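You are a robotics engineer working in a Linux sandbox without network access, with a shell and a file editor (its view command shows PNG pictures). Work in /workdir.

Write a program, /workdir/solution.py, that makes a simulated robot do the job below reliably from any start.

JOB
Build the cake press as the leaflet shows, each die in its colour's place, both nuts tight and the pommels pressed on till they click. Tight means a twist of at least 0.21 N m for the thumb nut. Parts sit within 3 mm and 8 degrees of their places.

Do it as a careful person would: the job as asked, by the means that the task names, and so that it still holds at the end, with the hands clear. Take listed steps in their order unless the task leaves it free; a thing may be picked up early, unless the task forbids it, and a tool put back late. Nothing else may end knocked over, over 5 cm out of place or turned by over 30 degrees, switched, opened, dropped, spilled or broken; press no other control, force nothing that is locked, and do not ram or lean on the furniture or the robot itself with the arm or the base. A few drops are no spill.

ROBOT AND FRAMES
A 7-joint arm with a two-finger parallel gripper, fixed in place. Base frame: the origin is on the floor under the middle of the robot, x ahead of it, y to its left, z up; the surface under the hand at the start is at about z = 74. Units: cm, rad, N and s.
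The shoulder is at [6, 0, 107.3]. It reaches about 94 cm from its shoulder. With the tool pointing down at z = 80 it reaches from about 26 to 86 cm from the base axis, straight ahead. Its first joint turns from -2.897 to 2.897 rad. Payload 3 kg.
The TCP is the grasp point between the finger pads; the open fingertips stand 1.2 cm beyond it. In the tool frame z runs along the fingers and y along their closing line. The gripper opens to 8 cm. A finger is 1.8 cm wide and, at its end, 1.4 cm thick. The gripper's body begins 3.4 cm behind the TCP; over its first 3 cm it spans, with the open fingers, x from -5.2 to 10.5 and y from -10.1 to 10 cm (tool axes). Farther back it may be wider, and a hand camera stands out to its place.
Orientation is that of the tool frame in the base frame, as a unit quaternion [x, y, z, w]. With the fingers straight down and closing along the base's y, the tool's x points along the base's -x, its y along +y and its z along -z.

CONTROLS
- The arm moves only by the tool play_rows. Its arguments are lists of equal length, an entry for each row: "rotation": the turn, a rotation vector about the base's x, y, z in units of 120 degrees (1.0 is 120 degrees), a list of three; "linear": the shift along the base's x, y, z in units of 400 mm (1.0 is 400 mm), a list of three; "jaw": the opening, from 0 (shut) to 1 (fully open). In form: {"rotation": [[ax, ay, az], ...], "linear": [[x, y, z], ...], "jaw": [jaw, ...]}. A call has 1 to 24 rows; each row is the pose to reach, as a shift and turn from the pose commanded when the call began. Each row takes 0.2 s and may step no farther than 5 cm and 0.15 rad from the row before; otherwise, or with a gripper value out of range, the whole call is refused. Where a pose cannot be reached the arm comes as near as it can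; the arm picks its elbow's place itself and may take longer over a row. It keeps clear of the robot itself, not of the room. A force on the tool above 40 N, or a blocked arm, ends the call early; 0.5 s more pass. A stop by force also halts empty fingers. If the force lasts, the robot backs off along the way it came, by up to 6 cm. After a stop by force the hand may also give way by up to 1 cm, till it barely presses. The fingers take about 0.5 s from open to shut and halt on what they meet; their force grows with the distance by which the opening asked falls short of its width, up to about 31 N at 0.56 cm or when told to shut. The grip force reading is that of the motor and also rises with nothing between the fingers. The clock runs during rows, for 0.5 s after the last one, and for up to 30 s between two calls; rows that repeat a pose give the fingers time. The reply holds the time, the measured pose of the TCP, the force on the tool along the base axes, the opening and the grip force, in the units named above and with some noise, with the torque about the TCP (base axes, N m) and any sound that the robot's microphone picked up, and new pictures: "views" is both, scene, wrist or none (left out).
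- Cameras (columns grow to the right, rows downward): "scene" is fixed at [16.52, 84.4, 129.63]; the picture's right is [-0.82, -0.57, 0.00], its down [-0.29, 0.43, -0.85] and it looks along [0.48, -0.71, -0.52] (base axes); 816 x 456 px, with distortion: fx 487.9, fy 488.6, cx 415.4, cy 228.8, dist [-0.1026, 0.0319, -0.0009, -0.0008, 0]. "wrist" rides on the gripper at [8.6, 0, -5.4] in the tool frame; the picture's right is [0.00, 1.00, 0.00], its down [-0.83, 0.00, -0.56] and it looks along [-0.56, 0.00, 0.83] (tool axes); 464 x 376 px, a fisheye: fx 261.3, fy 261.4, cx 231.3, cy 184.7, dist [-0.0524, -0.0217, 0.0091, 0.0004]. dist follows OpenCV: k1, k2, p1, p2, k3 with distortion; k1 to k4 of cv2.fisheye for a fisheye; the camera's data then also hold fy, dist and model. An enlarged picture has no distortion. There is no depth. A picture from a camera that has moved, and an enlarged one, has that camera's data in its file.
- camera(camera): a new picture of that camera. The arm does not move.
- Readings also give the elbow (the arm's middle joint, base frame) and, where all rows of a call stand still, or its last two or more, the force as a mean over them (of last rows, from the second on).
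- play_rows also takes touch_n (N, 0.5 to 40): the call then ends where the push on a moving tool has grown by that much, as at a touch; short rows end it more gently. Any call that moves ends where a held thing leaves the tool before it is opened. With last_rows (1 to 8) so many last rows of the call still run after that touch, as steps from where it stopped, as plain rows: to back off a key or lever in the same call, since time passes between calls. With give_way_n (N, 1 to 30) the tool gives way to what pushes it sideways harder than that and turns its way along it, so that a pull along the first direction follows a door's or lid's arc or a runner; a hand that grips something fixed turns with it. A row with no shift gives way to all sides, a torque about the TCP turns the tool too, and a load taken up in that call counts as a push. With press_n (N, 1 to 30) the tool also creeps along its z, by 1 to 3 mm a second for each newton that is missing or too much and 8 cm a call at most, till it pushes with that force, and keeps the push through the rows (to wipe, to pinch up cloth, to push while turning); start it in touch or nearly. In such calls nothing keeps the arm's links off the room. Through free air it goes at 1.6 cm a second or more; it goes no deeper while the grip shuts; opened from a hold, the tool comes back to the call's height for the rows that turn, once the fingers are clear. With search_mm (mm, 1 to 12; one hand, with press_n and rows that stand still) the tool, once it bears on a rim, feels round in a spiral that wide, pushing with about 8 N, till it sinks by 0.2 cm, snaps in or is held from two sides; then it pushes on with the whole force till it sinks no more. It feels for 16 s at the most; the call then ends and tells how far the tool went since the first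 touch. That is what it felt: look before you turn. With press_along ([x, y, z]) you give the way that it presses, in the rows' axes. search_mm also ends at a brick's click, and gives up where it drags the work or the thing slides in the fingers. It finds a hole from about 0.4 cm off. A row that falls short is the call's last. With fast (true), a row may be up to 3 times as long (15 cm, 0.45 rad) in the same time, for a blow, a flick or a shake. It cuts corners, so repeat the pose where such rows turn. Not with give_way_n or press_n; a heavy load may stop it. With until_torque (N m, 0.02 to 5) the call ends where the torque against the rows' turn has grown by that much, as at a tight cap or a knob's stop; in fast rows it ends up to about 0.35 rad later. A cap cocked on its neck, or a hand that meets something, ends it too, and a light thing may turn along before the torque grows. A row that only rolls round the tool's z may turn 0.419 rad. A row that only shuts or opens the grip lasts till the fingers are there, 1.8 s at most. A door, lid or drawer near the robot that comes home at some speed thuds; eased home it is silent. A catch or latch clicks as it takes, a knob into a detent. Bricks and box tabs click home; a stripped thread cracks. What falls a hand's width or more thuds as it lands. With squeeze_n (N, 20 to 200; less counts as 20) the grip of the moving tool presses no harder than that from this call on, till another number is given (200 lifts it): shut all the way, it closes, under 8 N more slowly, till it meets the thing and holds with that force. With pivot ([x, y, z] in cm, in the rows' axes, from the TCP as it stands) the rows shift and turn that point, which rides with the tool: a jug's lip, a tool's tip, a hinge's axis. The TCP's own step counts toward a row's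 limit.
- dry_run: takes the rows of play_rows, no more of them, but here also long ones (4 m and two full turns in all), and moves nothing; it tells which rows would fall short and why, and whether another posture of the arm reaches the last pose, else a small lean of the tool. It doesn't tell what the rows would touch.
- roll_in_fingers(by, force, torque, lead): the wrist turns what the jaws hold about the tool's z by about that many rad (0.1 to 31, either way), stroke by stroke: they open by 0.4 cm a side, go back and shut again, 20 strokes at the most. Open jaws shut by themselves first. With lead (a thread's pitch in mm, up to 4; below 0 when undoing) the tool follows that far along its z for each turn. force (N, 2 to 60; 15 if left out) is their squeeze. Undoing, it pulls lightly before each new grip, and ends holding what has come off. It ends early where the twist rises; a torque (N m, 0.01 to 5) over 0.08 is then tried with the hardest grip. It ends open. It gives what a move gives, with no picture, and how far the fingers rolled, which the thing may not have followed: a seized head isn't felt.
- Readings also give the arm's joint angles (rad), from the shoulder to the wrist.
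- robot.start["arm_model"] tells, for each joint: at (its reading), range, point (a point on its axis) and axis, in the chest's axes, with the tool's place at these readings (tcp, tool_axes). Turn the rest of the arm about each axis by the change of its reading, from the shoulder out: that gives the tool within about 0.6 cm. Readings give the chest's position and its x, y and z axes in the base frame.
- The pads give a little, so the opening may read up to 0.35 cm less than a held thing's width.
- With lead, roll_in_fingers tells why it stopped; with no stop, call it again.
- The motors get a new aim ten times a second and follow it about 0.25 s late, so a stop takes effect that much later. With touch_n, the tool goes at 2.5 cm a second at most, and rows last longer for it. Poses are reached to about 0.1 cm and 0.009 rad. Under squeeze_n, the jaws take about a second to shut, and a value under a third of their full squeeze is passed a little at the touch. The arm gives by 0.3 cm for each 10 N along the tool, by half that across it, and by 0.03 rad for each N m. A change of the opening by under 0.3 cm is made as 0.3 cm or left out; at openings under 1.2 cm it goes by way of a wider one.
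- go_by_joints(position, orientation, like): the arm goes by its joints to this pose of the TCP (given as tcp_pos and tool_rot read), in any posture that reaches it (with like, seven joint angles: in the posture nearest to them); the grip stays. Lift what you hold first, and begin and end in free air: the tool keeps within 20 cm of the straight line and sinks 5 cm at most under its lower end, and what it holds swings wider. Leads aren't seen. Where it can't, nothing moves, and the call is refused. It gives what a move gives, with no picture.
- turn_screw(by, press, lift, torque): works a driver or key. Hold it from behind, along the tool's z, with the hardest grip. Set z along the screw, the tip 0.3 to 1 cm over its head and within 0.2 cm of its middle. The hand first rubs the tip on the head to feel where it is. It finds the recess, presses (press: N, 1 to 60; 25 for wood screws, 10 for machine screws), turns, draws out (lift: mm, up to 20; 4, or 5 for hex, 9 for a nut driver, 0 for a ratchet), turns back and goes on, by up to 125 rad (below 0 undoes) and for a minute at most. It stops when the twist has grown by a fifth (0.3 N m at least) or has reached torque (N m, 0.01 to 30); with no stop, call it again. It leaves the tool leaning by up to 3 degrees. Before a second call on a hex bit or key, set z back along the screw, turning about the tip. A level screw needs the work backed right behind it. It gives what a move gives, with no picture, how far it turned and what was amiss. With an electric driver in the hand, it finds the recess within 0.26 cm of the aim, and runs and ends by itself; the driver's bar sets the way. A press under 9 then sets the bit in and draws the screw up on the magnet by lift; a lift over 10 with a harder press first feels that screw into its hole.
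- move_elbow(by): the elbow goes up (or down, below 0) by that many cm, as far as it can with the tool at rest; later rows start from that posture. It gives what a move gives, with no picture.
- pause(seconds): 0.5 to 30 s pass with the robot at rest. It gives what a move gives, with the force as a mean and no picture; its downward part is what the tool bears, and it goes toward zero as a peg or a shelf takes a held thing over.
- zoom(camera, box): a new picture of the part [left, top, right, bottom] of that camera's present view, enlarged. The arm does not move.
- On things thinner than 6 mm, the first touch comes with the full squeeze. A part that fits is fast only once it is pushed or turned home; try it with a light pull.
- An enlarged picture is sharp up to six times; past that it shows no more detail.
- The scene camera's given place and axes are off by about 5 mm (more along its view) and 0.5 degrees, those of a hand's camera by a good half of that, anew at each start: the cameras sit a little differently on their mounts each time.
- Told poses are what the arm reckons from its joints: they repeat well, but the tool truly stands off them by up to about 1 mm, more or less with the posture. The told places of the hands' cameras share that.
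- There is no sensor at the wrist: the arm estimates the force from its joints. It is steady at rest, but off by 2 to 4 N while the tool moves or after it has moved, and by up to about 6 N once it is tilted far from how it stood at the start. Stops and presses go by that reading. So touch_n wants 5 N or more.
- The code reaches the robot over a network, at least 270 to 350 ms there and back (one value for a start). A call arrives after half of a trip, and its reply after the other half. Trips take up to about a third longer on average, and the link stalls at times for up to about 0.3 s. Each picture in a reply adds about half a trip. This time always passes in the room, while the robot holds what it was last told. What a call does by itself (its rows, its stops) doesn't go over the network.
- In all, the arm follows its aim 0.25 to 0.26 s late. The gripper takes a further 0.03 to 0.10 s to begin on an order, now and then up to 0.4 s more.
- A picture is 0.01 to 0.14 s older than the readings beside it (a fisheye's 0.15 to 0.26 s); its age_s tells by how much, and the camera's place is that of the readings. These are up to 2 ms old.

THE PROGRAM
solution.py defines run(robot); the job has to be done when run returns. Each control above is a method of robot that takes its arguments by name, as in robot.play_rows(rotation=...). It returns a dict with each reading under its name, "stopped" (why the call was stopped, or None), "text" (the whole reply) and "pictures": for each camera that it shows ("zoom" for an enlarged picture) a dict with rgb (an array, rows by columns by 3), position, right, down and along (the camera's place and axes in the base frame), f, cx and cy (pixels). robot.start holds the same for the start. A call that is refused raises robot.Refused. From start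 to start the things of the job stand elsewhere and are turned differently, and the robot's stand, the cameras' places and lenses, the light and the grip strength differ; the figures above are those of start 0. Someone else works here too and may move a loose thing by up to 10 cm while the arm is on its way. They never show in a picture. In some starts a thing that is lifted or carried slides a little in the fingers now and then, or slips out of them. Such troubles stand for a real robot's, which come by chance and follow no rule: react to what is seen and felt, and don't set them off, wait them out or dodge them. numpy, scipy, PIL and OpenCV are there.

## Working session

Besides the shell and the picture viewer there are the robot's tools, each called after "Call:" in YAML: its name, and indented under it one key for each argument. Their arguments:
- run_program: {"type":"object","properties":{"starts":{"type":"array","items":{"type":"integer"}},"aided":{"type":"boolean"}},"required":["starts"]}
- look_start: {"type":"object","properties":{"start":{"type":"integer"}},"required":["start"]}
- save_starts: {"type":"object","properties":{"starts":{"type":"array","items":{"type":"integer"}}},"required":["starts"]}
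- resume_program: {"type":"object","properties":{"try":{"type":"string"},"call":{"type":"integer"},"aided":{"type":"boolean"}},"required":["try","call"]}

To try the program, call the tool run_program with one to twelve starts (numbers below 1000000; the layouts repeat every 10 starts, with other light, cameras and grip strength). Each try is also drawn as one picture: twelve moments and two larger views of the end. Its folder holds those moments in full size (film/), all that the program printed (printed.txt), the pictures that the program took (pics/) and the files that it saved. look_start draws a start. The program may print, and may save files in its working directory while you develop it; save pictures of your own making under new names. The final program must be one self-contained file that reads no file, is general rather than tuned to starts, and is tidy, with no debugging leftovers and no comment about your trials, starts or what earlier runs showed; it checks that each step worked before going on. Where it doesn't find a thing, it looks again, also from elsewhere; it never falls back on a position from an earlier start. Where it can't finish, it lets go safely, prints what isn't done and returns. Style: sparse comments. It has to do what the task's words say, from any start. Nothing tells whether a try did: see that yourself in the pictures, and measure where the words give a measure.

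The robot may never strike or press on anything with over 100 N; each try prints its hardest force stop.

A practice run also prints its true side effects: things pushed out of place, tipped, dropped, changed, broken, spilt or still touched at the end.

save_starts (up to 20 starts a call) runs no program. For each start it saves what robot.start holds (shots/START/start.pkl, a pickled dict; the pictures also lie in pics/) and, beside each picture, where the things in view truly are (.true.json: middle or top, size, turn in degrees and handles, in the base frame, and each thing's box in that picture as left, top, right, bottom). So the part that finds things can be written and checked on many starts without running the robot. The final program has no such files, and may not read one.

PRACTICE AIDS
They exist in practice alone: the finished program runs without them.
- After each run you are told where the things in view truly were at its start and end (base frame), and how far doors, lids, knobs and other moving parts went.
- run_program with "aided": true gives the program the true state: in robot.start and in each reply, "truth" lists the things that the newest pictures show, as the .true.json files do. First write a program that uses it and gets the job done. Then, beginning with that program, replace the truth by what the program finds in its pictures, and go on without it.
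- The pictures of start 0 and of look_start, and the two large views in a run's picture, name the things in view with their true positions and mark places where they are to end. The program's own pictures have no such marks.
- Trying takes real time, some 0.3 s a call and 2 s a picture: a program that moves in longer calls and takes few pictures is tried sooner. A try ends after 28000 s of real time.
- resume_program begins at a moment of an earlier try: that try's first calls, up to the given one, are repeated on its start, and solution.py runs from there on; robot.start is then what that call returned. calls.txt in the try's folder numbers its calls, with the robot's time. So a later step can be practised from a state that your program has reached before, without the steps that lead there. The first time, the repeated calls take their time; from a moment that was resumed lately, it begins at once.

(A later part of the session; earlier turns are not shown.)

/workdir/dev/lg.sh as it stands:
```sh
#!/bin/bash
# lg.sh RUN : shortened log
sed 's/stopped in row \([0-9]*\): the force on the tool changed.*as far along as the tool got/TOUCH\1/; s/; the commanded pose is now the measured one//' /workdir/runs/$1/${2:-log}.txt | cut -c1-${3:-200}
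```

```bash
cd /workdir; dev/lg.sh 027_start16 | sed -n '/^#105/,/^#180/p;/^#505/,/^#560/p'; echo; dev/lg.sh 027_start16 raw | sed -n '140,176p' | grep -v zoom; echo; dev/lg.sh 027_start19 | sed -n '/^#34[0-9]/,/^#387/p' | head -30;  dev/lg.sh 027_start19 raw | sed -n '349,358p' | grep -v zoom; grep -h " target tube" runs/027*/log.txt
```

```text
#105 hold guide bar 0.943 [-0.042 0.004 1.534] [0.002 0.004 0.05] [0.112 0.251 -0.123] 3.56
#105 park [27.003 -40.845 74.081] 0.158 0 [91.081 0.236 -0.441]
#108 hold guide bar 0.954 [-0.04 0 1.54] [0.002 -0.004 0.006] [-0.008 0.056 -0.071] 3.56
#109 set down [-0.007 -0.06 -0.041] TOUCH12 [-1.211 0.452 0.084 2.482 -0.133 0.211 -1.499]
#111 make room pommel [30.893 -84.526 74.023]
#113 clear way plunger [22.791 -64.234 73.993]
#118 sight plunger 0.883 [-0.168 0.039 0.013] [-0 0 -0] [0 0 -0]
#121 grip 1 31.5
#123 hold plunger 0.919 [0.04 0.007 7.958] [0.035 0.005 -0.037] [-0.049 -0.179 0] 1
#123 park [-2.885 -59.664 74.043] 0.072 0 [0.289 0 -0]
#126 hold plunger 0.949 [0.026 0.003 7.964] [-0.013 -0.005 0.006] [0.04 -0.002 -0] 1
#127 set down [0.002 -0.056 0.014] TOUCH13 [-1.435 0.569 -0.283 1.997 0.264 0.614 -0.182]
#129 clear way plunger [27.307 -71.378 73.961]
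#134 sight plunger 0.911 [0.02 0.112 0.043] [-0 0 -0] [15 0 -0]
#137 grip 1 31
#139 hold plunger 0.928 [-0.044 -0.019 7.912] [0.017 -0.007 -0.044] [0.005 -0.209 0] 1
#139 park [31.827 -66.814 74.049] 0.258 0 [15.183 0.403 0.296]
#142 hold plunger 0.878 [-0.053 -0.019 7.916] [-0.009 0 0.004] [0.002 -0.009 0] 1
#143 set down [0.057 -0.043 -0.005] TOUCH13 [-1.121 0.841 -0.099 1.464 0.096 0.848 -0.314]
#151 sight pommel 1 [-0.041 0.175 -0.009] [-0 -0 0] [164.847 -44.105 -1.081]
#153 TROUBLE the hand met something on its way
#154 STEP state00.pkl
#160 sight bed plate 1 [-0.093 -0.648 -1.197] [-0.124 -0.047 0.596] [-56.94 0 -0]
#163 sight bed plate 0.987 [0.03 0.053 0.009] [0 -0 -0.014] [-56.231 0 -0]
#166 grip 5.76 30.8
#168 hold bed plate 0.944 [-0.06 0.002 1.305] [-0.05 0.002 0.007] [0.035 0.043 0.309] 5.76
#170 hold bed plate 0.759 [-0.012 -0.004 1.296] [0.048 -0.006 -0.008] [0.093 -0.044 0.096] 5.76
#173 lowered bed plate 6.054 [0.058 0.034 6.054] [0.7 -0.4 -0.6]
#174 searched -0.086 [0.06 0.14 -0.086] stopped in row 3: the force on the tool passed its limit at 40 N (the readings are from after the stop)
#177 seated bed plate 0.982 [0.005 -0.036 -0.003]
#177 STEP state01.pkl
#182 sight red die 0.891 [-0.025 0.006 0.026] [0 0 0] [15 0 -0]
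#185 grip 4.24 31.2
#187 hold red die 0.946 [0.042 -0.013 2.089] [0.055 -0.011 -0.015] [0.148 0.289 0] 4.24
#190 hold red die 0.9 [0.033 -0.014 2.098] [-0.009 -0.002 0.009] [0.008 -0.035 0] 4.24
#193 lowered red die -0.008 [0.026 -0.003 -0.008] [1.4 0.8 0.7]
#196 seated red die 0.902 [-0.005 0.051 -0.019]
#196 STEP state02.pkl
#201 sight yellow die 0.912 [-0.004 -0.059 0.006] [0 0 -0] [-5 0 -0]
#204 grip 4.24 31.4
#206 hold yellow die 0.88 [0.034 -0.011 2.093] [0.067 -0.01 -0.02] [-0.062 0.34 -0] 4.24
#209 hold yellow die 0.894 [0.027 -0.007 2.097] [-0.007 0.004 0.003] [-0.035 -0.094 -0] 4.24
#212 lowered yellow die -0.007 [0.039 0.026 -0.007] [1 1.5 -0.4]
#215 seated yellow die 0.928 [-0.024 0.043 0.006]
#215 STEP state03.pkl
#220 sight green die 0.845 [0.019 0.045 0.057] [-0 0 0] [15 0 -0]
#223 grip 4.24 31.1
#225 hold green die 0.916 [0.036 -0.009 2.059] [0.103 -0.011 -0.023] [0.172 0.136 0] 4.24
#228 hold green die 0.884 [0.059 -0.005 2.049] [0.023 0.004 -0.01] [-0.026 0.246 -0] 4.24
#231 lowered green die 0.02 [0.046 0.024 0.02] [0.2 -0.2 0.4]
#234 seated green die 0.921 [-0.09 0.033 -0.021]
#234 STEP state04.pkl
#239 sight tube 0.812 [0.03 -0.03 0.076] [-0 -0 -0] [15 0 -0]
#242 grip 4.88 31.5
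#244 hold tube 0.793 [0.011 -0.005 2.984] [0.007 -0.005 -0.002] [0.051 0.24 0] 4.88
#246 hold tube 0.806 [0.012 -0.014 2.983] [0 -0.008 -0.002] [0.161 -0.064 -0] 4.88
#246 target tube 0.869 [-0.017 0.075 0.008] [-0.077 0.008 -0.007] 15.769
#249 lowered tube -0.043 [0.026 -0.036 -0.05] [2.4 1.1 -0.4]
#252 seated tube 0.771 [-0.003 0.092 -0.023]
#252 STEP state05.pkl
#257 sight tube 0.888 [-0.041 -0.027 0.035] [-0 -0 0] [15 0 -0]
#260 grip 4.84 31.7
#262 hold tube 0.792 [-0.007 -0.006 3.014] [0.01 -0.011 -0.042] [0.15 0.221 -0] 4.84
#265 hold tube 0.826 [-0.015 0.002 3.012] [-0.008 0.008 -0.002] [-0.157 -0.232 0] 4.84
#265 target tube 0.904 [-0.009 0.03 -0.001] [-0.009 0.03 0.001] -55.186
#268 lowered tube -0.052 [0.079 -0.043 -0.051] [0.3 0.6 0.5]
#271 seated tube 0.779 [-0.034 0.07 -0.016]
#271 STEP state06.pkl
#276 sight tube 0.966 [-0.051 0.031 -0.04] [-0 0 -0] [164.915 -21.085 -21.049]
#279 grip 4.84 30.6
#281 hold tube 0.726 [-0.786 0.01 2.551] [0.06 0.012 -0.038] [-0.008 -0.53 -0.001] 4.84
#281 park [60.533 -25.731 74.001] 0.247 0 [134.904 -28.182 -10.284]
#284 hold tube 0.631 [-0.807 0.002 2.59] [-0.021 -0.008 0.04] [-0.061 1.377 -0.002] 4.84
#285 set down [0.027 0.027 -0.047] TOUCH12 [-0.126 0.674 -0.342 2.068 -1.168 0.194 -1.15]
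#292 sight tube 0.854 [0.007 0.004 0.02] [-0 -0 -0] [15 0 -0]
#295 grip 4.88 31.5
#297 hold tube 0.757 [0.024 -0.018 2.991] [0.005 -0.012 0.031] [0.161 0.226 0] 4.88
#298 TROUBLE the part slipped out of the fingers
#302 inspect [53.398 -33.406 74.04] [[tube 0 0.8 99] [tube 90 0.26 -48]]
#303 inspect [66.444 -45.606 74.04] [[bush 0 0.65 5] [bush 63 0 0] [bush 90 0.83 10] [bush 180 0.77 9] [thumb nut 0 0.72 4] [thumb nut 40 0 0] [thumb nut 90 0 -3] [thumb nut 180 0.63 3]]
#306 inspect [53.528 -33.559 74.04] [[tube 0 0.82 106] [tube 90 0.54 15]]
#309 sight tube 0.773 [-0.004 -0.016 0.096] [-0 -0 0] [60 0 -0]
#312 grip 4.88 31.1
#314 hold tube 0.8 [-0.102 -0.01 3.017] [-0.008 -0.009 0.029] [0.115 0.268 -0] 4.88
#317 hold tube 0.802 [-0.083 -0.012 3.04] [0.019 -0.002 0.023] [0.022 -0.022 0] 4.8
#317 target tube 0.885 [-0.036 0.019 0.005] [-0.04 0.005 -0.004] 71.499
#320 lowered tube -0.03 [0.061 -0.015 -0.035] [2.9 -0.2 -0.8]
#323 seated tube 0.732 [-0.077 0.071 -0.059]
#323 STEP state07.pkl
#329 sight plunger 0.914 [-0.026 -0.013 0.012] [-0 0 -0] [15 0 -0]
#332 grip 1 30.7
#334 hold plunger 0.901 [0.008 -0.032 7.984] [0.001 -0.038 -0.044] [0.222 -0.196 0] 1
#336 hold plunger 0.902 [0.028 -0.045 7.989] [0.019 -0.014 0.005] [0.157 0.207 0.001] 1
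#336 target plunger 0.904 [0.021 0.209 0.002] [-0.205 -0.046 -0.003] 16.217
#339 lowered plunger 1.591 [-0.021 0.028 1.588] [0.8 -0.8 -1]
#340 searched 0.031 [-0.067 0.073 0.029] stopped in row 3: it sank and bears again, or is held from two sides
#343 seated plunger 0.944 [0.005 0.097 0.023]
#343 STEP state08.pkl
#349 sight plunger 0.885 [-0.042 0.076 0.025] [-0 0 -0] [15 0 -0]
#352 grip 1 30.9
#354 hold plunger 0.905 [0.042 -0.005 7.908] [0.017 -0.016 -0.039] [0.117 -0.215 -0] 1
#356 hold plunger 0.919 [0.048 -0.025 7.911] [0.007 -0.02 0.003] [0.152 0.09 0] 1
#356 target plunger 0.936 [0.003 0.055 0.002] [-0.051 -0.02 -0.002] 19.489
#359 lowered plunger 1.099 [0.006 -0.022 1.097] [2.7 -0.2 -0.5]
#360 pushed 0.028 [0.135 -0.118 0.027] 
#364 seated plunger 0.97 [-0.058 0.024 0.004]
#364 STEP state09.pkl
#370 sight plunger 0.914 [-0.007 -0.013 -0.028] [-0 0 0] [15 0 -0]
#373 grip 1 30.8
#375 hold plunger 0.908 [0.016 -0.027 7.984] [0.005 0.004 -0.044] [-0.076 -0.179 0] 1
#377 hold plunger 0.935 [0.023 -0.021 7.973] [0.007 0.006 -0.011] [-0.049 -0.073 0] 1
#377 target plunger 0.932 [-0.019 0.028 0.001] [-0.028 0.019 -0.001] 15.905
#380 lowered plunger 1.367 [0.028 0.016 1.366] [1.2 -0.3 1.1]
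#381 pushed 0.067 [0.035 -0.165 0.066] 
#385 seated plunger 0.925 [-0.011 -0.022 0.03]
#385 STEP state10.pkl
#390 sight guide bar 0.985 [0.172 -0.026 -0.037] [-0 0 0.323] [91.006 0 -0]
#393 sight guide bar 0.918 [-0.025 -0.031 0.08] [-0 0 0.001] [91.152 0 -0]
#396 grip 3.56 30.6
#398 hold guide bar 0.942 [-0.004 -0.001 1.454] [0.005 -0.001 0.057] [0.025 0.253 -0.029] 3.56
#401 hold guide bar 0.907 [0 -0.002 1.46] [0.004 -0.001 0.006] [0.004 0.019 -0.098] 3.56
#404 lowered guide bar -0 [0.059 -0.029 -0] [0.9 0.1 -1.7]
#407 seated guide bar 0.707 [0.031 0.058 0.019]
#407 STEP state11.pkl
#413 sight bush 0.919 [-0.057 0.054 0.013] [-0 0 -0] [15 0 -0]
#416 grip 2.48 30.8
#418 hold bush 0.966 [-0.027 -0.007 2.348] [-0.005 -0.007 -0.008] [0.066 0.024 -0] 2.48
#420 hold bush 0.945 [-0.026 -0.009 2.353] [0.001 -0.002 0.005] [0.005 0.141 0] 2.48
#420 target bush 0.862 [-0.055 0.136 0.007] [-0.142 -0.034 -0.007] 44.59
#424 lowered bush 0.067 [0.051 -0.039 0.067] [-0.2 -0.3 1.6]
#427 seated bush 0.744 [-0.007 0.042 0.032]
#427 STEP state12.pkl
#432 sight bush 0.899 [0.013 0.012 0.023] [-0 0 -0] [15 0 -0]
#435 grip 2.52 31.2
#437 hold bush 0.978 [0.019 -0.004 2.385] [0.037 -0.01 -0.015] [0.165 -0.029 0] 2.52
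#439 hold bush 0.942 [0.025 -0.002 2.386] [0.005 0.002 0.001] [-0.035 0.214 0] 2.52
#439 target bush 0.866 [-0.001 -0.016 0.005] [0.012 0.01 -0.005] 37.803
#443 lowered bush 0.064 [0.052 0.018 0.064] [0.8 -0.4 2.1]
#446 seated bush 0.73 [-0.048 0.05 0.033]
#446 STEP state13.pkl
#452 sight bush 0.922 [-0.16 0.18 0.004] [-0 0 -0] [15 0 -0]
#455 grip 2.48 31.2
#457 hold bush 0.96 [-0.015 0.002 2.363] [0.003 -0.008 -0.014] [0.192 0.112 -0] 2.48
#459 hold bush 0.954 [-0.014 0.004 2.356] [0.001 0.002 -0.007] [0.035 -0.05 -0] 2.48
#459 target bush 0.896 [-0.033 -0.049 0.004] [0.059 0.003 -0.005] -14.578
#463 lowered bush 0.044 [0.022 -0.028 0.044] [2.1 -0.6 0.8]
#466 seated bush 0.744 [0.015 0.027 0.031]
#466 STEP state14.pkl
#471 sight thumb nut 0.994 [-0.024 0.059 0.009] [-0 0 0] [-45 0 -0]
#474 grip 3.12 30.9
#476 hold thumb nut 0.981 [0.062 -0.005 1.47] [0.1 0 -0.083] [-0.005 -0.044 -0] 3.12
#478 hold thumb nut 0.991 [0.024 -0.012 1.5] [-0.038 -0.007 0.03] [-0.02 0.103 -0] 3.08
#478 target thumb nut 0.747 [-0.021 0.059 -0.002] [-0.055 -0.03 0.002] 43.926
#481 lowered thumb nut 0.79 [-0.031 0.005 0.793] [1.1 -0.3 -0.8]
#484 seated thumb nut 1 [-0.065 0.072 0.679]
#487 rolled 18.85 None [0.19 -0.07 0.03] 
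#489 seated thumb nut 0.978 [-0.077 0.062 0.372]
#492 rolled 15.708 None [0.26 0.23 0.07] 
#494 seated thumb nut 0.994 [-0.029 0.024 0.036]
#497 rolled 5.096 the twist at the wrist rose to the torque asked for [-0.14 0.19 -0.01] 
#499 seated thumb nut 0.962 [-0.051 -0.013 -0.043]
#500 STEP state15.pkl
#505 sight thumb nut 0.974 [-0.093 0.146 0.014] [-0 0 0] [15 0 -0]
#505 sight thumb nut 0.974 [-0.093 0.146 0.014] [-0 0 0] [15 0 -0]
#508 grip 3.04 31.1
#508 grip 3.04 31.1
#510 hold thumb nut 0.996 [0.038 -0.004 1.483] [0.072 -0.007 -0.071] [0.009 0.181 -0] 3.04
#510 hold thumb nut 0.996 [0.038 -0.004 1.483] [0.072 -0.007 -0.071] [0.009 0.181 -0] 3.04
#511 TROUBLE the part slipped out of the fingers
#511 TROUBLE the part slipped out of the fingers
#515 inspect [79.026 -23.978 74.04] [[thumb nut 0 0.57 20] [thumb nut 40 0.63 27] [thumb nut 90 0.45 0] [thumb nut 180 0.82 91]]
#515 inspect [79.026 -23.978 74.04] [[thumb nut 0 0.57 20] [thumb nut 40 0.63 27] [thumb nut 90 0.45 0] [thumb nut 180 0.82 91]]
#518 inspect [79.489 -24.086 74.04] [[thumb nut 0 0.62 27] [thumb nut 40 0.68 36] [thumb nut 90 0.45 0] [thumb nut 180 0.92 118]]
#518 inspect [79.489 -24.086 74.04] [[thumb nut 0 0.62 27] [thumb nut 40 0.68 36] [thumb nut 90 0.45 0] [thumb nut 180 0.92 118]]
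#519 inspect [86.835 -8.444 74.04] [[pommel 0 0.35 -14] [pommel 72 0.36 -13] [pommel 90 0.34 -28] [pommel 135 0.36 -23] [pommel 180 0.27 -44]]
#519 inspect [86.835 -8.444 74.04] [[pommel 0 0.35 -14] [pommel 72 0.36 -13] [pommel 90 0.34 -28] [pommel 135 0.36 -23] [pommel 180 0.27 -44]]
#522 sight thumb nut 0.783 [-0.009 -0.135 0.002] [-0 0 -0] [-56.88 -28.012 -7.506]
#522 sight thumb nut 0.783 [-0.009 -0.135 0.002] [-0 0 -0] [-56.88 -28.012 -7.506]
#525 grip 3.08 31.7
#525 grip 3.08 31.7
#527 hold thumb nut 0.844 [-0.447 0.028 0.152] [-0.458 0.022 0.164] [0.025 1.272 0] 3.08
#527 hold thumb nut 0.844 [-0.447 0.028 0.152] [-0.458 0.022 0.164] [0.025 1.272 0] 3.08
#527 park [73.357 -29.972 75.761] 93.779 90 [-86.002 52.657 -19.06]
#527 park [73.357 -29.972 75.761] 93.779 90 [-86.002 52.657 -19.06]
#530 hold thumb nut 0.824 [-0.991 0.021 0.558] [-0.543 -0.007 0.405] [0.014 0.948 0] 3.08
#530 hold thumb nut 0.824 [-0.991 0.021 0.558] [-0.543 -0.007 0.405] [0.014 0.948 0] 3.08
#531 set down [0.048 -0.012 -1.143] TOUCH17 [-0.716 1.354 0.19 0.819 0.737 1.393 0.977]
#531 set down [0.048 -0.012 -1.143] TOUCH17 [-0.716 1.354 0.19 0.819 0.737 1.393 0.977]
#536 inspect [73.684 -29.205 74.04] [[thumb nut 0 0.31 -21] [thumb nut 40 0.42 -4] [thumb nut 90 0.68 37] [thumb nut 180 0.37 -19]]
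#536 inspect [73.684 -29.205 74.04] [[thumb nut 0 0.31 -21] [thumb nut 40 0.42 -4] [thumb nut 90 0.68 37] [thumb nut 180 0.37 -19]]
#539 sight thumb nut 0.784 [0.301 -0.062 -0.001] [-0 0 0.278] [93.237 -46.158 16.445]
#539 sight thumb nut 0.784 [0.301 -0.062 -0.001] [-0 0 0.278] [93.237 -46.158 16.445]
#542 grip 3.04 30.8
#542 grip 3.04 30.8
#544 hold thumb nut 0.846 [1.678 0.009 0.944] [0.625 0.009 -0.302] [0.009 -0.375 0] 3.04
#544 hold thumb nut 0.846 [1.678 0.009 0.944] [0.625 0.009 -0.302] [0.009 -0.375 0] 3.04
#544 park [72.699 -30.155 74.21] 10.89 0 [94.206 27.834 -9.773]
#544 park [72.699 -30.155 74.21] 10.89 0 [94.206 27.834 -9.773]
#545 TROUBLE the part slipped out of the fingers
#545 TROUBLE the part slipped out of the fingers
#549 inspect [75.227 -22.563 74.04] [[thumb nut 0 0.96 81] [thumb nut 40 0.56 17] [thumb nut 90 0.34 -18] [thumb nut 180 0.52 16]]
#549 inspect [75.227 -22.563 74.04] [[thumb nut 0 0.96 81] [thumb nut 40 0.56 17] [thumb nut 90 0.34 -18] [thumb nut 180 0.52 16]]
#552 inspect [75.243 -22.585 74.04] [[thumb nut 0 0.97 83] [thumb nut 40 0.5 8] [thumb nut 90 0.31 -23] [thumb nut 180 0.51 15]]
#552 inspect [75.243 -22.585 74.04] [[thumb nut 0 0.97 83] [thumb nut 40 0.5 8] [thumb nut 90 0.31 -23] [thumb nut 180 0.51 15]]
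#555 sight thumb nut 0.994 [0.113 0.052 0.017] [-0 0 0] [15 0 -0]
#555 sight thumb nut 0.994 [0.113 0.052 0.017] [-0 0 0] [15 0 -0]
#558 grip 3.12 31.2
#558 grip 3.12 31.2
#560 hold thumb nut 0.977 [0.128 -0.008 1.442] [0.125 -0.001 -0.05] [0.064 0.162 -0] 3.12
#560 hold thumb nut 0.977 [0.128 -0.008 1.442] [0.125 -0.001 -0.05] [0.064 0.162 -0] 3.12
#563 hold thumb nut 0.975 [0.105 -0.009 1.45] [-0.024 -0.001 0.009] [-0.005 -0.259 0] 3.12
#563 target thumb nut 0.837 [-0.024 -0.078 -0] [0.073 -0.035 -0] -21.516
#566 lowered thumb nut 0.77 [0.009 0.074 0.77] [1.4 -0.4 -0.1]
#569 seated thumb nut 0.996 [-0.058 -0.124 0.655]
#572 rolled 17.628 None [0.04 -0.05 0.03] 
#574 seated thumb nut 0.938 [-0.082 -0.03 0.42]
#577 rolled 15.708 None [0.13 -0.06 -0.08] 
#579 seated thumb nut 0.933 [-0.064 -0.049 0.073]
#582 rolled 6.58 the twist at the wrist rose to the torque asked for [-0.08 -0.07 -0.05] 
#584 seated thumb nut 0.973 [-0.063 -0.131 0.031]
#585 STEP state16.pkl
#590 sight pommel 0.841 [0.014 -0.052 0.069] [-0 0 0] [5.029 -27.738 -10.876]
#593 grip 2.84 30.8
#595 hold pommel 0.791 [0.645 -0.004 1.985] [0.069 0 0.002] [0.295 -0.131 0.001] 2.84
#595 park [24.841 -72.321 74.047] 0.425 0 [35.111 -19.149 -22.44]
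#598 hold pommel 0.789 [0.649 -0.003 1.98] [0.005 0.001 -0.005] [0.062 0.019 -0] 2.84
#599 set down [-0.057 -0.039 0.021] TOUCH13 [-1.51 0.956 0.232 1.585 0.588 0.251 -1.253]
#606 sight pommel 0.8 [0.044 -0.051 -0.002] [0 0 0] [15 0 -0]
#609 grip 2.88 30.6
#611 hold pommel 0.902 [0.084 -0.009 2.232] [0.049 -0.012 -0.06] [0.181 -0.277 0] 2.88
#613 hold pommel 0.875 [0.112 -0.005 2.187] [0.029 0.004 -0.045] [-0.035 -0.469 -0] 2.88
#613 target pommel 0.858 [-0.002 0.023 0.002] [-0.023 -0.001 -0.002] 15.606
#616 lowered pommel 0.235 [0.046 -0.037 0.232] [0.8 -0.9 -0.5]
#617 pushed 0.104 [0.143 -0.114 0.102] snap
#621 seated pommel 0.787 [-0.042 -0.042 -0.012]
#621 STEP state17.pkl
#626 sight pommel 0.864 [-0.062 0.076 0.003] [0 0 0] [15 0 -0]
#629 grip 2.88 31.2
#631 hold pommel 0.929 [0.047 -0.013 2.175] [0.07 -0.007 -0.116] [0.085 -0.532 -0] 2.88
#633 hold pommel 0.935 [0.032 -0.012 2.193] [-0.015 0 0.017] [0.071 0.152 0] 2.88
#633 target pommel 0.897 [-0.036 0.029 0.002] [-0.042 0.021 -0.002] 26.454
#636 lowered pommel 0.188 [0.011 -0.017 0.186] [1.3 -0.5 1.9]
#637 pushed 0.097 [0.058 -0.124 0.096] snap
#641 seated pommel 0.601 [-0.046 0.04 0.011]
#641 STEP state18.pkl
#647 sight pommel 0.812 [-0.05 0.121 0.038] [0 -0 -0] [-25 0 -0]
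#650 grip 2.88 30.9
#652 hold pommel 0.919 [0.074 -0.003 2.203] [0.067 0.001 -0.05] [-0.059 -0.433 0] 2.88
#654 hold pommel 0.87 [0.118 -0.007 2.15] [0.043 -0.004 -0.053] [0.121 -0.334 0] 2.88
#654 target pommel 0.824 [-0.005 0.124 0.001] [-0.124 0.006 -0.002] 15.687
#656 lowered pommel 1.251 [0.021 0.005 1.25] [3.7 0.8 -0.2]
#657 searched 0.26 [0.024 -0.09 0.259] stopped in row 3: it sank and bears again, or is held from two sides
#658 pushed -0.02 [0.154 -0.169 -0.022] snap
#662 seated pommel 0.756 [-0 -0.033 -0.015]
#664 end 3503.981 89.374

#140 play_rows 6 {} 245.7 [31.86 -66.79 87.05] [1.2 1.4 -2] 1 31.1 [-1.119 0.752 -0.103 1.48 0.086 0.922 -0.309] None
#141 play_rows 8 {'touch_n': 12} 248.2 [31.89 -66.81 83.49] [1.8 0.2 0] 1 30.8 [-1.121 0.812 -0.101 1.473 0.093 0.869 -0.312] None
#143 play_rows 24 {'touch_n': 5} 252.3 [31.91 -66.86 81.96] [1.7 -0.9 -1.8] 1 31.4 [-1.121 0.841 -0.099 1.464 0.096 0.848 -0.314] TOUCH13
#144 play_rows 4 {} 254.1 [31.91 -66.86 81.96] [2 -1.1 -2.4] 2.2 0 [-1.121 0.841 -0.099 1.464 0.096 0.848 -0.314] None
#145 play_rows 7 {'touch_n': 12} 256.4 [31.9 -66.86 85.11] [2.1 -0.4 0] 2.2 0.1 [-1.117 0.785 -0.106 1.475 0.094 0.895 -0.314] None
#146 play_rows 8 {} 258.8 [26.29 -69.01 101.05] [0.7 2.1 -0.8] 2.2 0 [-1.131 0.602 -0.206 1.372 0.127 1.18 -0.066] None
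#148 play_rows 24 {} 265.8 [30.68 -80.51 87.25] [2.3 1.2 -0.8] 4.48 0.1 [-1.236 0.983 -0.106 1.311 -0.731 0.159 -2.124] None
#149 play_rows 1 {} 266.8 [30.79 -80.68 86.88] [2.7 -0.5 -0.7] 4.48 0.1 [-1.23 1 -0.12 1.297 -0.754 0.14 -2.143] None
#150 play_rows 16 {'touch_n': 12} 270.9 [30.84 -80.67 79.01] [3 -1 1.9] 4.48 0 [-1.197 1.187 -0.192 1.166 -0.757 0.08 -2.065] None
#152 play_rows 1 {} 272.4 [30.79 -80.52 79] [3 -0.2 -0.8] 4.48 0.1 [-1.192 1.182 -0.202 1.178 -0.761 0.073 -2.056] None
#153 play_rows 9 {'touch_n': 12} 274 [30.17 -81.72 78.46] [4 -0.1 -0.7] 4.48 0.2 [-1.227 1.232 -0.168 1.094 -0.744 0.105 -2.098] stopped in row 5: the arm was blocked (forearm on something outside)
#154 play_rows 6 {'touch_n': 8} 276 [30.25 -79.9 80.17] [3.2 0.1 0.2] 4.48 0 [-1.171 1.131 -0.234 1.246 -0.777 0.052 -2.021] None
#155 play_rows 24 {} 283.4 [11.02 -58.95 98.94] [1.5 -0.8 -1.4] 4.48 0.1 [-1.274 0.176 -0.213 2.1 0.037 0.764 -0.419] None
#156 play_rows 4 {} 285 [8.78 -55.24 101.09] [1.9 0.6 0.5] 4.48 0 [-1.255 0.086 -0.269 2.129 0.024 0.932 -0.017] None
#158 play_rows 10 {} 289 [9.34 -63.66 86.57] [1.2 -0.6 0.2] 7.28 0 [-1.237 0.555 -0.3 1.874 0.229 0.745 0.848] None
#159 play_rows 1 {'touch_n': 12} 290 [9.34 -63.63 86.22] [0.9 -0.2 -1.2] 7.28 0.1 [-1.239 0.56 -0.298 1.874 0.232 0.74 0.845] None
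#161 play_rows 3 {} 293.8 [9.23 -64.22 86.51] [1.7 0.9 -0.6] 7.28 0 [-1.244 0.571 -0.298 1.848 0.23 0.756 0.834] None
#162 play_rows 19 {'touch_n': 12} 298.4 [9.25 -64.24 77.25] [1.1 0.1 -1.4] 7.28 0 [-1.276 0.756 -0.251 1.81 0.298 0.613 0.794] None
#164 play_rows 1 {} 299.9 [9.25 -64.24 77.26] [1 0.2 -1.3] 7.28 0.1 [-1.276 0.756 -0.251 1.81 0.298 0.613 0.794] None
#165 play_rows 4 {'touch_n': 12} 301.5 [9.26 -64.24 75.36] [3.3 -1.4 1.6] 7.28 0.1 [-1.283 0.798 -0.243 1.794 0.311 0.586 0.785] None
#166 play_rows 4 {} 303.3 [9.22 -64.22 75.35] [0.7 0.6 0.5] 5.76 30.8 [-1.288 0.796 -0.239 1.794 0.316 0.588 0.784] None
#167 play_rows 3 {'touch_n': 12} 304.7 [9.22 -64.22 76.83] [0.8 0.4 -2.1] 5.76 31.8 [-1.279 0.764 -0.25 1.806 0.311 0.609 0.787] None
#169 play_rows 21 {} 310.3 [41.01 -48.02 87.66] [2.2 1.1 -0.6] 5.76 30.9 [-0.745 0.415 -0.201 2.054 0.141 0.682 1.311] None
#171 play_rows 5 {} 312.6 [40.94 -48.07 85.93] [0 -1.2 -3.2] 5.76 30.8 [-0.749 0.449 -0.195 2.054 0.154 0.649 1.3] None
#172 play_rows 17 {'touch_n': 6} 316.9 [40.93 -48.05 83.52] [0.4 0.8 -0.5] 5.76 31 [-0.749 0.501 -0.192 2.046 0.164 0.613 1.297] None
#173 play_rows 24 {'touch_n': 6} 318.6 [41.01 -48.02 82.99] [0.7 -0.4 -0.6] 5.76 31 [-0.747 0.513 -0.192 2.044 0.168 0.604 1.295] TOUCH4
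#174 play_rows 3 {'press_n': 12, 'search_mm': 2.5} 334.9 [41.01 -47.91 76.85] [2.7 -0.7 -1.9] 5.76 30.5 [-0.74 0.651 -0.187 2.016 0.239 0.496 1.279] stopped in row 3: the force on the tool passed its 
#175 play_rows 4 {} 336.6 [41.02 -47.92 76.85] [2.8 -1 -2.9] 6.96 0.1 [-0.74 0.651 -0.188 2.016 0.239 0.496 1.281] None
#176 play_rows 4 {'touch_n': 12} 338.2 [41.07 -47.9 78.34] [2.7 -0.6 -0.3] 6.96 0.1 [-0.73 0.618 -0.199 2.026 0.23 0.52 1.288] None

#340 hold bush 0.949 [0.048 -0.029 2.35] [-0.008 -0.002 0.013] [-0.067 0.092 0] 2.49
#340 target bush 0.869 [0.028 0.067 0.004] [-0.042 -0.06 -0.005] 27.296
#344 lowered bush 0.04 [0.027 -0.046 0.04] [0.8 0.2 2.3]
#347 seated bush 0.722 [0.02 0.056 0.035]
#347 STEP state12.pkl
#353 sight bush 0.992 [0.108 0.079 0.048] [-0 -0 0] [174.949 -14.112 -34.465]
#355 TROUBLE the hand met something on its way
#362 sight bush 0.898 [0.198 0.058 -0.038] [0 0 -0] [15 0 -0]
#365 grip 2.46 41
#367 hold bush 0.967 [0.015 -0.013 2.309] [0.036 -0.018 -0.038] [0.199 0.168 0] 2.46
#371 hold bush 0.939 [0.019 -0.013 2.307] [0.003 0 -0.001] [-0.013 0.081 -0] 2.46
#371 target bush 0.915 [-0.071 0.001 0.01] [-0.044 0.055 -0.01] 25.58
#375 lowered bush 0.063 [0.012 0.033 0.063] [-0.2 -0.5 0.9]
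#378 seated bush 0.722 [-0.037 0.047 0.054]
#378 STEP state13.pkl
#382 TROUBLE the hand cannot get at the bush
#387 TROUBLE the hand cannot get at the bush
#350 play_rows 24 {} 668.6 [86.83 -24.73 87.39] [-0.3 1.1 -0.2] 4.08 0 [-0.337 0.986 0.042 1.285 -0.274 0.271 -2.662] None
#351 play_rows 2 {} 670.6 [87.45 -25.01 86.84] [1 1.3 0.1] 4.08 0 [-0.353 1.023 0.054 1.25 -0.346 0.234 -2.786] None
#352 play_rows 15 {'touch_n': 12} 674.5 [87.49 -25.02 79.52] [-0.8 1.8 3.6] 4.08 0.1 [-0.346 1.19 0.04 1.136 -0.361 0.175 -2.766] None
#354 play_rows 1 {} 676.1 [87.55 -24.93 79.54] [-1.1 0.7 2.9] 4.08 0 [-0.342 1.192 0.038 1.134 -0.361 0.178 -2.763] None
#355 play_rows 9 {'touch_n': 12} 677.5 [87.93 -25.07 79.14] [0.4 0.2 0.4] 4.08 0 [-0.344 1.218 0.042 1.091 -0.361 0.195 -2.768] TOUCH3
#356 play_rows 6 {'touch_n': 8} 679.5 [86.51 -24.44 81.14] [0.9 1.6 1] 4.08 0.1 [-0.333 1.108 0.019 1.246 -0.379 0.15 -2.73] None
#357 play_rows 24 {} 685.7 [48.22 -31.49 97.61] [1.8 0.2 1] 4.08 0.1 [-0.309 0.014 -0.339 2.356 0.066 0.649 -0.661] None
#358 play_rows 6 {} 687.7 [39.53 -29.86 101.08] [1.4 0.2 0.8] 4.08 0 [-0.4 -0.229 -0.325 2.48 -0.089 0.878 0.07] None
#175 target tube 0.43 [0.191 -0.316 -0.005] [0.358 -0.091 0.005] 16.409
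#195 target tube 0.88 [0.001 0.009 -0.006] [-0.006 0.007 0.006] -63.017
#230 target tube 0.895 [0.004 -0 0.004] [0.003 -0.002 -0.004] 61.127
#246 target tube 0.869 [-0.017 0.075 0.008] [-0.077 0.008 -0.007] 15.769
#265 target tube 0.904 [-0.009 0.03 -0.001] [-0.009 0.03 0.001] -55.186
#317 target tube 0.885 [-0.036 0.019 0.005] [-0.04 0.005 -0.004] 71.499
#203 target tube 0.925 [0.019 0.055 0.001] [-0.045 -0.037 -0.001] 15.208
#222 target tube 0.874 [-0.012 0.065 0.003] [-0.029 0.059 -0.003] -65.416
#241 target tube 0.909 [0.036 0.04 -0.001] [0.006 -0.054 0.001] 57.036
#192 target tube 0.823 [0.057 -0.028 -0.001] [0.053 -0.035 0.001] 18.952
#211 target tube 0.898 [0.02 0.003 -0.008] [-0.018 -0.01 0.008] -71.038
#231 target tube 0.89 [0.024 0.083 -0.004] [-0.026 -0.082 0.003] 52.365
```

```bash
cd /workdir; ls; ls src dev; wc -l src/*.py; ls runs 2>/dev/null | tail -30
```

```text
dev
pics
runs
shots
solution.py
src
start0
dev:
base.py
build.sh
cal1.py
cal2.py
common.py
d1.py
d2.py
d3.py
d4.py
det1.py
det2.py
dims.py
ed.py
fk.py
harness.py
lg.sh
mont.py
off.py
pics.py
prof.py
refit.py
sheet.py
st1.py
state.py
stats.py
t_drop.py
t_fine.py
t_job.py
t_reach.py
t_survey.py
t_x.py
v1.py

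src:
a_geom.py
b_shapes.py
c_parts.py
d_view.py
e_map.py
f_arm.py
g_room.py
h_eye.py
i_bench.py
j_handle.py
k_job.py
  112 src/a_geom.py
   87 src/b_shapes.py
   79 src/c_parts.py
  129 src/d_view.py
  102 src/e_map.py
  142 src/f_arm.py
  152 src/g_room.py
   69 src/h_eye.py
  194 src/i_bench.py
  257 src/j_handle.py
  295 src/k_job.py
 1618 total
006_start0
007_start0
008_start0
009_start0
010_start0
011_start0
012_start0
013_start0
014_start0
015_start0
016_start0
017_start0
018_start0
019_start0
020_start0
021_start0
022_start1
022_start2
022_start3
022_start5
023_start1
024_start4
024_start6
024_start7
025_start9
026_start9
027_start14
027_start16
027_start19
027_start8
```

```bash
cd /workdir; cat src/a_*.py src/b_*.py src/c_*.py
```

```text
"""Builds the three-cake press with one arm and its wrist camera. Units: cm, rad, N."""
import itertools
from contextlib import contextmanager, suppress
from dataclasses import dataclass, field

import cv2
import numpy as np
from scipy import ndimage
from scipy.optimize import least_squares
from scipy.spatial import cKDTree
from scipy.spatial.transform import Rotation

X, Y, Z = np.eye(3)
DOWN = np.diag([-1.0, 1.0, -1.0])


class Trouble(Exception):
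    """A step did not work."""


class Stopped(Trouble):
    """The arm did not get where it was sent."""


def turn(vector):
    return Rotation.from_rotvec(vector).as_matrix()


def turn_of(matrix):
    return Rotation.from_matrix(matrix).as_rotvec()


def unit(v):
    return v / np.maximum(np.linalg.norm(v, axis=-1, keepdims=True), 1e-9)


def heading(angle):
    return np.stack([np.cos(angle), np.sin(angle), np.zeros_like(angle)], -1)


def wrap(angle, span=2 * np.pi):
    return (angle + span / 2) % span - span / 2


def apart(a, b):
    return float(np.hypot(a[0] - b[0], a[1] - b[1]))


def level(p, z):
    return np.array([p[0], p[1], z], float)


def swing(a, b):
    """The shortest turn that takes direction a to direction b."""
    axis = np.cross(a, b)
    return unit(axis) * np.arctan2(np.linalg.norm(axis), a @ b)


def ball(centre, radius):
    return centre + radius * np.vstack([np.eye(3), -np.eye(3)])


def corners(boxes):
    return np.array([corner for box in boxes for corner in itertools.product(*np.transpose(box))])


def grid(*axes):
    """All sums of steps along the given (direction, reach, step) axes."""
    lines = [np.outer(np.arange(-round(reach / step), round(reach / step) + 1) * step, way)
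             for way, reach, step in axes]
    points = np.zeros((1, 3))
    for line in lines:
        points = (points[:, None] + line).reshape(-1, 3)
    return points


@dataclass
class Pose:
    p: np.ndarray
    R: np.ndarray = field(default_factory=lambda: np.eye(3))

    def __matmul__(self, other):
        return Pose(self.p + self.R @ other.p, self.R @ other.R)

    def inverse(self):
        return Pose(-self.R.T @ self.p, self.R.T)

    def out(self, points):
        return np.asarray(points, float) @ self.R.T + self.p

    def into(self, points):
        return (np.asarray(points, float) - self.p) @ self.R

    def moved(self, shift, spin=(0, 0, 0)):
        return Pose(self.p + shift, turn(spin) @ self.R)

    def spun(self, reach, step, axis=Z):
        return [self.moved(0, spin) for spin in grid((axis, reach, step))]

    def gap(self, other):
        return float(np.linalg.norm(other.p - self.p)), float(np.linalg.norm(turn_of(other.R @ self.R.T)))

    def toward(self, other, share):
        return self.moved(share * (other.p - self.p), share * turn_of(other.R @ self.R.T))

    @property
    def tilt(self):
        return float(np.arccos(np.clip(self.R[2, 2], -1, 1)))

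    @property
    def yaw(self):
        return float(np.arctan2(self.R[1, 0], self.R[0, 0]))


# Shapes. edges(eye) gives the edge points seen from there, each with the direction across its edge.

def across(points, tangents, eye):
    return unit(np.cross(tangents, points - eye))


def circle(radius, centre, count):
    angles = (np.arange(count) + 0.5) * 2 * np.pi / count
    return radius * heading(angles) + centre, heading(angles + np.pi / 2)


class Turned:
    """A solid of revolution, given by its half section as (radius, height) corners.
    From over it, only what lies above the given height shows; rough is how far the real thing is from round."""
    CELL = 0.01

    def __init__(self, *section, above=-1.0, rough=0.0):
        self.section = np.array(section, float)
        self.radius, self.height = self.section.max(0)
        self.above, self.rough = above, rough
        solid = np.zeros((int(self.height / self.CELL) + 9, int(self.radius / self.CELL) + 9), np.uint8)
        cv2.fillPoly(solid, [np.round(self.section / self.CELL).astype(np.int32) + [0, 4]], 1)
        self.solid = cv2.erode(solid, np.ones((3, 3), np.uint8)) > 0

    def rings(self):
        corners = self.section[np.linalg.norm(self.section - np.roll(self.section, 1, 0), axis=1) > 0.3]
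        middles = (self.section + np.roll(self.section, 1, 0))[np.abs(np.diff(self.section[:, 1], prepend=0)) > 3] / 2
        return np.vstack([circle(r, h * Z, int(1 + 7 * r))[0] for r, h in (*corners, *middles)])

    def edges(self, eye):
        points, normals = [], []
        sides = np.roll(self.section, -1, 0) - self.section
        ways = unit(sides)
        distance, bearing = np.hypot(eye[0], eye[1]) + 1e-6, np.arctan2(eye[1], eye[0])
        for i, (r, h) in enumerate(self.section):
            if r > 0 and ways[i] @ ways[i - 1] < 0.93:
                p, t = circle(r, h * Z, int(30 + 25 * r))
                points.append(p)
                normals.append(across(p, t, eye))
            nr, nz = ways[i, 1], -ways[i, 0]
            length = np.linalg.norm(sides[i])
            if nr > 0.05 and length > 0.2:
                count = int(3 + 4 * length)
                rs, hs = (self.section[i] + np.outer((np.arange(count) + 0.5) / count, sides[i])).T
                cosine = (rs * nr + (hs - eye[2]) * nz) / (distance * nr)
                ok = np.abs(cosine) < 1
                for sign in (1, -1):
                    out = heading(bearing + sign * np.arccos(cosine[ok]))
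                    points.append(out * rs[ok, None] + np.outer(hs[ok], Z))
                    normals.append(out * nr + nz * Z)
        points, normals = np.vstack(points), np.vstack(normals)
        rays = points[:, None] + unit(eye - points)[:, None] * np.geomspace(0.03, 11, 90)[:, None]
        rows = np.clip(rays[..., 2] / self.CELL + 4.5, 0, self.solid.shape[0] - 1).astype(int)
        cols = np.clip(np.hypot(rays[..., 0], rays[..., 1]) / self.CELL + 0.5, 0, self.solid.shape[1] - 1)
        seen = ~self.solid[rows, cols.astype(int)].any(1) & ((points[:, 2] > self.above) | (eye[2] < 0))
        return points[seen], normals[seen]


class Drawn:
    """Level rectangles (x, y, z, length, width) and circles (x, y, z, radius)."""
    rough = 0.0

    def __init__(self, rectangles=(), circles=()):
        parts = [circle(r, np.array([x, y, z]), int(24 + 18 * r)) for x, y, z, r in circles]
        for x, y, z, length, width in rectangles:
            for sign in (1, -1):
                for along, other, a, b in ((X, Y, length, width), (Y, X, width, length)):
                    steps = np.linspace(-1, 1, int(8 + 1.5 * a)) * max(a / 2 - 0.8, 0.3 * a)
                    parts.append((np.outer(steps, along) + sign * b / 2 * other + [x, y, z],
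                                  np.tile(along, (len(steps), 1))))
        self.points, self.tangents = (np.vstack(p) for p in zip(*parts))

    def edges(self, eye):
        return self.points, across(self.points, self.tangents, eye)


class Group:
    rough = 0.0

    def __init__(self, *members):
        self.members = [(shape, np.array(at, float)) for shape, at in members]

    def edges(self, eye):
        found = [(shape.edges(eye - at), at) for shape, at in self.members]
        return np.vstack([e[0] + at for e, at in found]), np.vstack([e[1] for e, _ in found])


# The press. Heights count from each part's underside; the base's frame lies in the middle of its top,
# with x along it and the yellow stripe toward -y.

PITCH, SPAN = 7.8, 13.5
BASE_THICK, SHOULDER, STUD_TOP = 1.6, 6.2, 8.6

PEG = Turned((0, 0), (0.5, 0), (0.5, 0.45), (0.35, 0.6), (0, 0.6), above=0.1)
POST = Turned((0, 0), (0.9, 0), (0.9, SHOULDER - 0.15), (0.75, SHOULDER), (0.4, SHOULDER),
              (0.4, STUD_TOP - 0.2), (0.3, STUD_TOP), (0, STUD_TOP), above=4.5)
STRIPE = Drawn([(0, -3.8, 0, 8, 1)])
PEGS = Group(*((PEG, k * PITCH * X) for k in (-1, 0, 1)))
POSTS = Group((POST, -SPAN * X), (POST, SPAN * X))
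BASE = Group((STRIPE, 0 * X), (PEGS, 0 * X), (POSTS, 0 * X))
BASE_RIM = Group((STRIPE, 0 * X), (Drawn([(0, 0, 0, 32, 9)]), 0 * X))


def drilled(length, width, thick, big, small):
    holes = [(k * PITCH, 0, thick, big) for k in (-1, 0, 1)] + [(k * SPAN, 0, thick, small) for k in (-1, 1)]
    return Drawn([(0, 0, thick, length - 0.06, width - 0.06)], holes)


DIE = Turned((0, 0.7), (0.55, 0.7), (0.55, 0), (2.13, 0), (2.2, 0.07), (2.2, 1.5), (2.1, 1.6), (0, 1.6), above=0.02)
TUBE = Turned((2.26, 0.05), (2.46, 0.05), (2.46, 3.38), (2.26, 3.38))
PLUNGER = Turned((0, 0), (2.05, 0), (2.2, 0.15), (2.2, 0.91), (0.5, 0.91), (0.5, 9.05), (0.35, 9.2), (0, 9.2))
BUSH = Turned((0.55, 0), (0.7, 0), (0.795, 0.1), (0.795, 1.04), (1.3, 1.04), (1.3, 1.86), (1.26, 1.9),
              (0.61, 1.9), (0.55, 1.84))
NUT = Turned((0.45, 0), (0.9, 0), (0.9, 0.6), (1.615, 0.6), (1.615, 1.66), (0.45, 1.66), above=0.3, rough=0.03)
POMMEL = Turned((0, 1.2), (0.55, 1.2), (0.55, 0), (0.98, 0), (0.98, 1.24), (1.5, 1.59), (1.5, 2.39), (1.15, 2.68),
                (0.6, 2.9), (0, 2.97))

# What shows of a seat from above.
DIE_TOP, TUBE_TOP = Turned(*DIE.section, above=1.0), Turned(*TUBE.section, above=3.0)
STEM_TOP, STUD = Turned(*PLUNGER.section, above=8.0), Turned(*POST.section, above=7.4)
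FLANGE = Turned(*BUSH.section, above=1.1)


@dataclass(eq=False)
class Kind:
    name: str
    count: int
    shape: object
    width: float
    height: float
    tips: float           # height of the fingertips in the grasp
    face: tuple           # radius and height of the circle that shows best from above
    tint: tuple           # ranges of log red/green, green/blue and brightness against the wood
    rests: tuple = (0,)   # the tilts, in degrees, at which it can lie on the table
    waist: float = 0.0    # where along its axis it is taken when it has fallen over
    length: float = 0.0

    def resting(self, place, R):
        """Its pose when, turned by R, it lies with its middle over a place."""
        section = np.array([(self.length / 2, 0)]) if self.length else self.shape.section
        lift = (section @ [np.hypot(*R[:2, 2]), -R[2, 2]]).max()
        return Pose(level(place - self.height / 2 * R[:, 2], place[2] + lift), R)


def die(colour, tint):
    return Kind(f'{colour} die', 1, DIE, 4.4, 1.6, 0.88, (2.2, 1.55), tint, (0, 90, 180), 1.6)


ANY = (-9, 9)
PALE = ((-0.38, -0.05), (-0.48, -0.1), (-0.25, 9))
YELLOW = die('yellow', ((-0.3, 0.2), (0.17, 9), ANY))
RED = die('red', ((0.2, 9), (-9, 0.1), ANY))
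GREEN = die('green', ((-9, -0.38), (-0.2, 9), ANY))
TUBES = Kind('tube', 3, TUBE, 4.92, 3.4, 1.8, (2.36, 3.4), ((-0.2, 0.2), (-0.25, 0.17), (-9, 0.3)), (0, 90), 2.6)
PLUNGERS = Kind('plunger', 3, PLUNGER, 1.0, 9.2, 6.8, (2.2, 0.9), PALE, (0, 102), 7.0)
BUSHES = Kind('bush', 3, BUSH, 2.6, 1.9, 1.15, (1.3, 1.9), ((-0.25, 0.45), (-0.25, 9), ANY), (0, 63, 90, 180), 1.75)
NUTS = Kind('thumb nut', 2, NUT, 3.2, 1.66, 0.35, (1.6, 1.66), ((0.1, 9), (-0.25, 9), ANY), (0, 40, 90, 180), 1.65)
POMMELS = Kind('pommel', 3, POMMEL, 3.0, 2.9, 1.1, (1.5, 2.3), ((-0.4, 0.02), (-0.55, -0.05), (-9, -0.1)),
               (0, 72, 90, 135, 180), 2.0)
ROUND = (YELLOW, RED, GREEN, TUBES, PLUNGERS, BUSHES, NUTS, POMMELS)
PLATE = Kind('bed plate', 1, drilled(31, 5.8, 0.8, 2.51, 0.98), 5.8, 0.8, 0.1, (2.5, 2.0), PALE, length=31)
BAR = Kind('guide bar', 1, drilled(30, 3.6, 1.0, 0.87, 0.48), 3.6, 1.0, 0.25, (0.85, 1.0), PALE, length=30)
STAND = Kind('base', 1, BASE, 9.0, 0, 0, (0, BASE_THICK), ((-9, -0.25), (-9, -0.36), ANY), length=32)
REST = Kind('rest under the plate', 1, None, 8.5, 1.2, 0, (), (), length=27)
```

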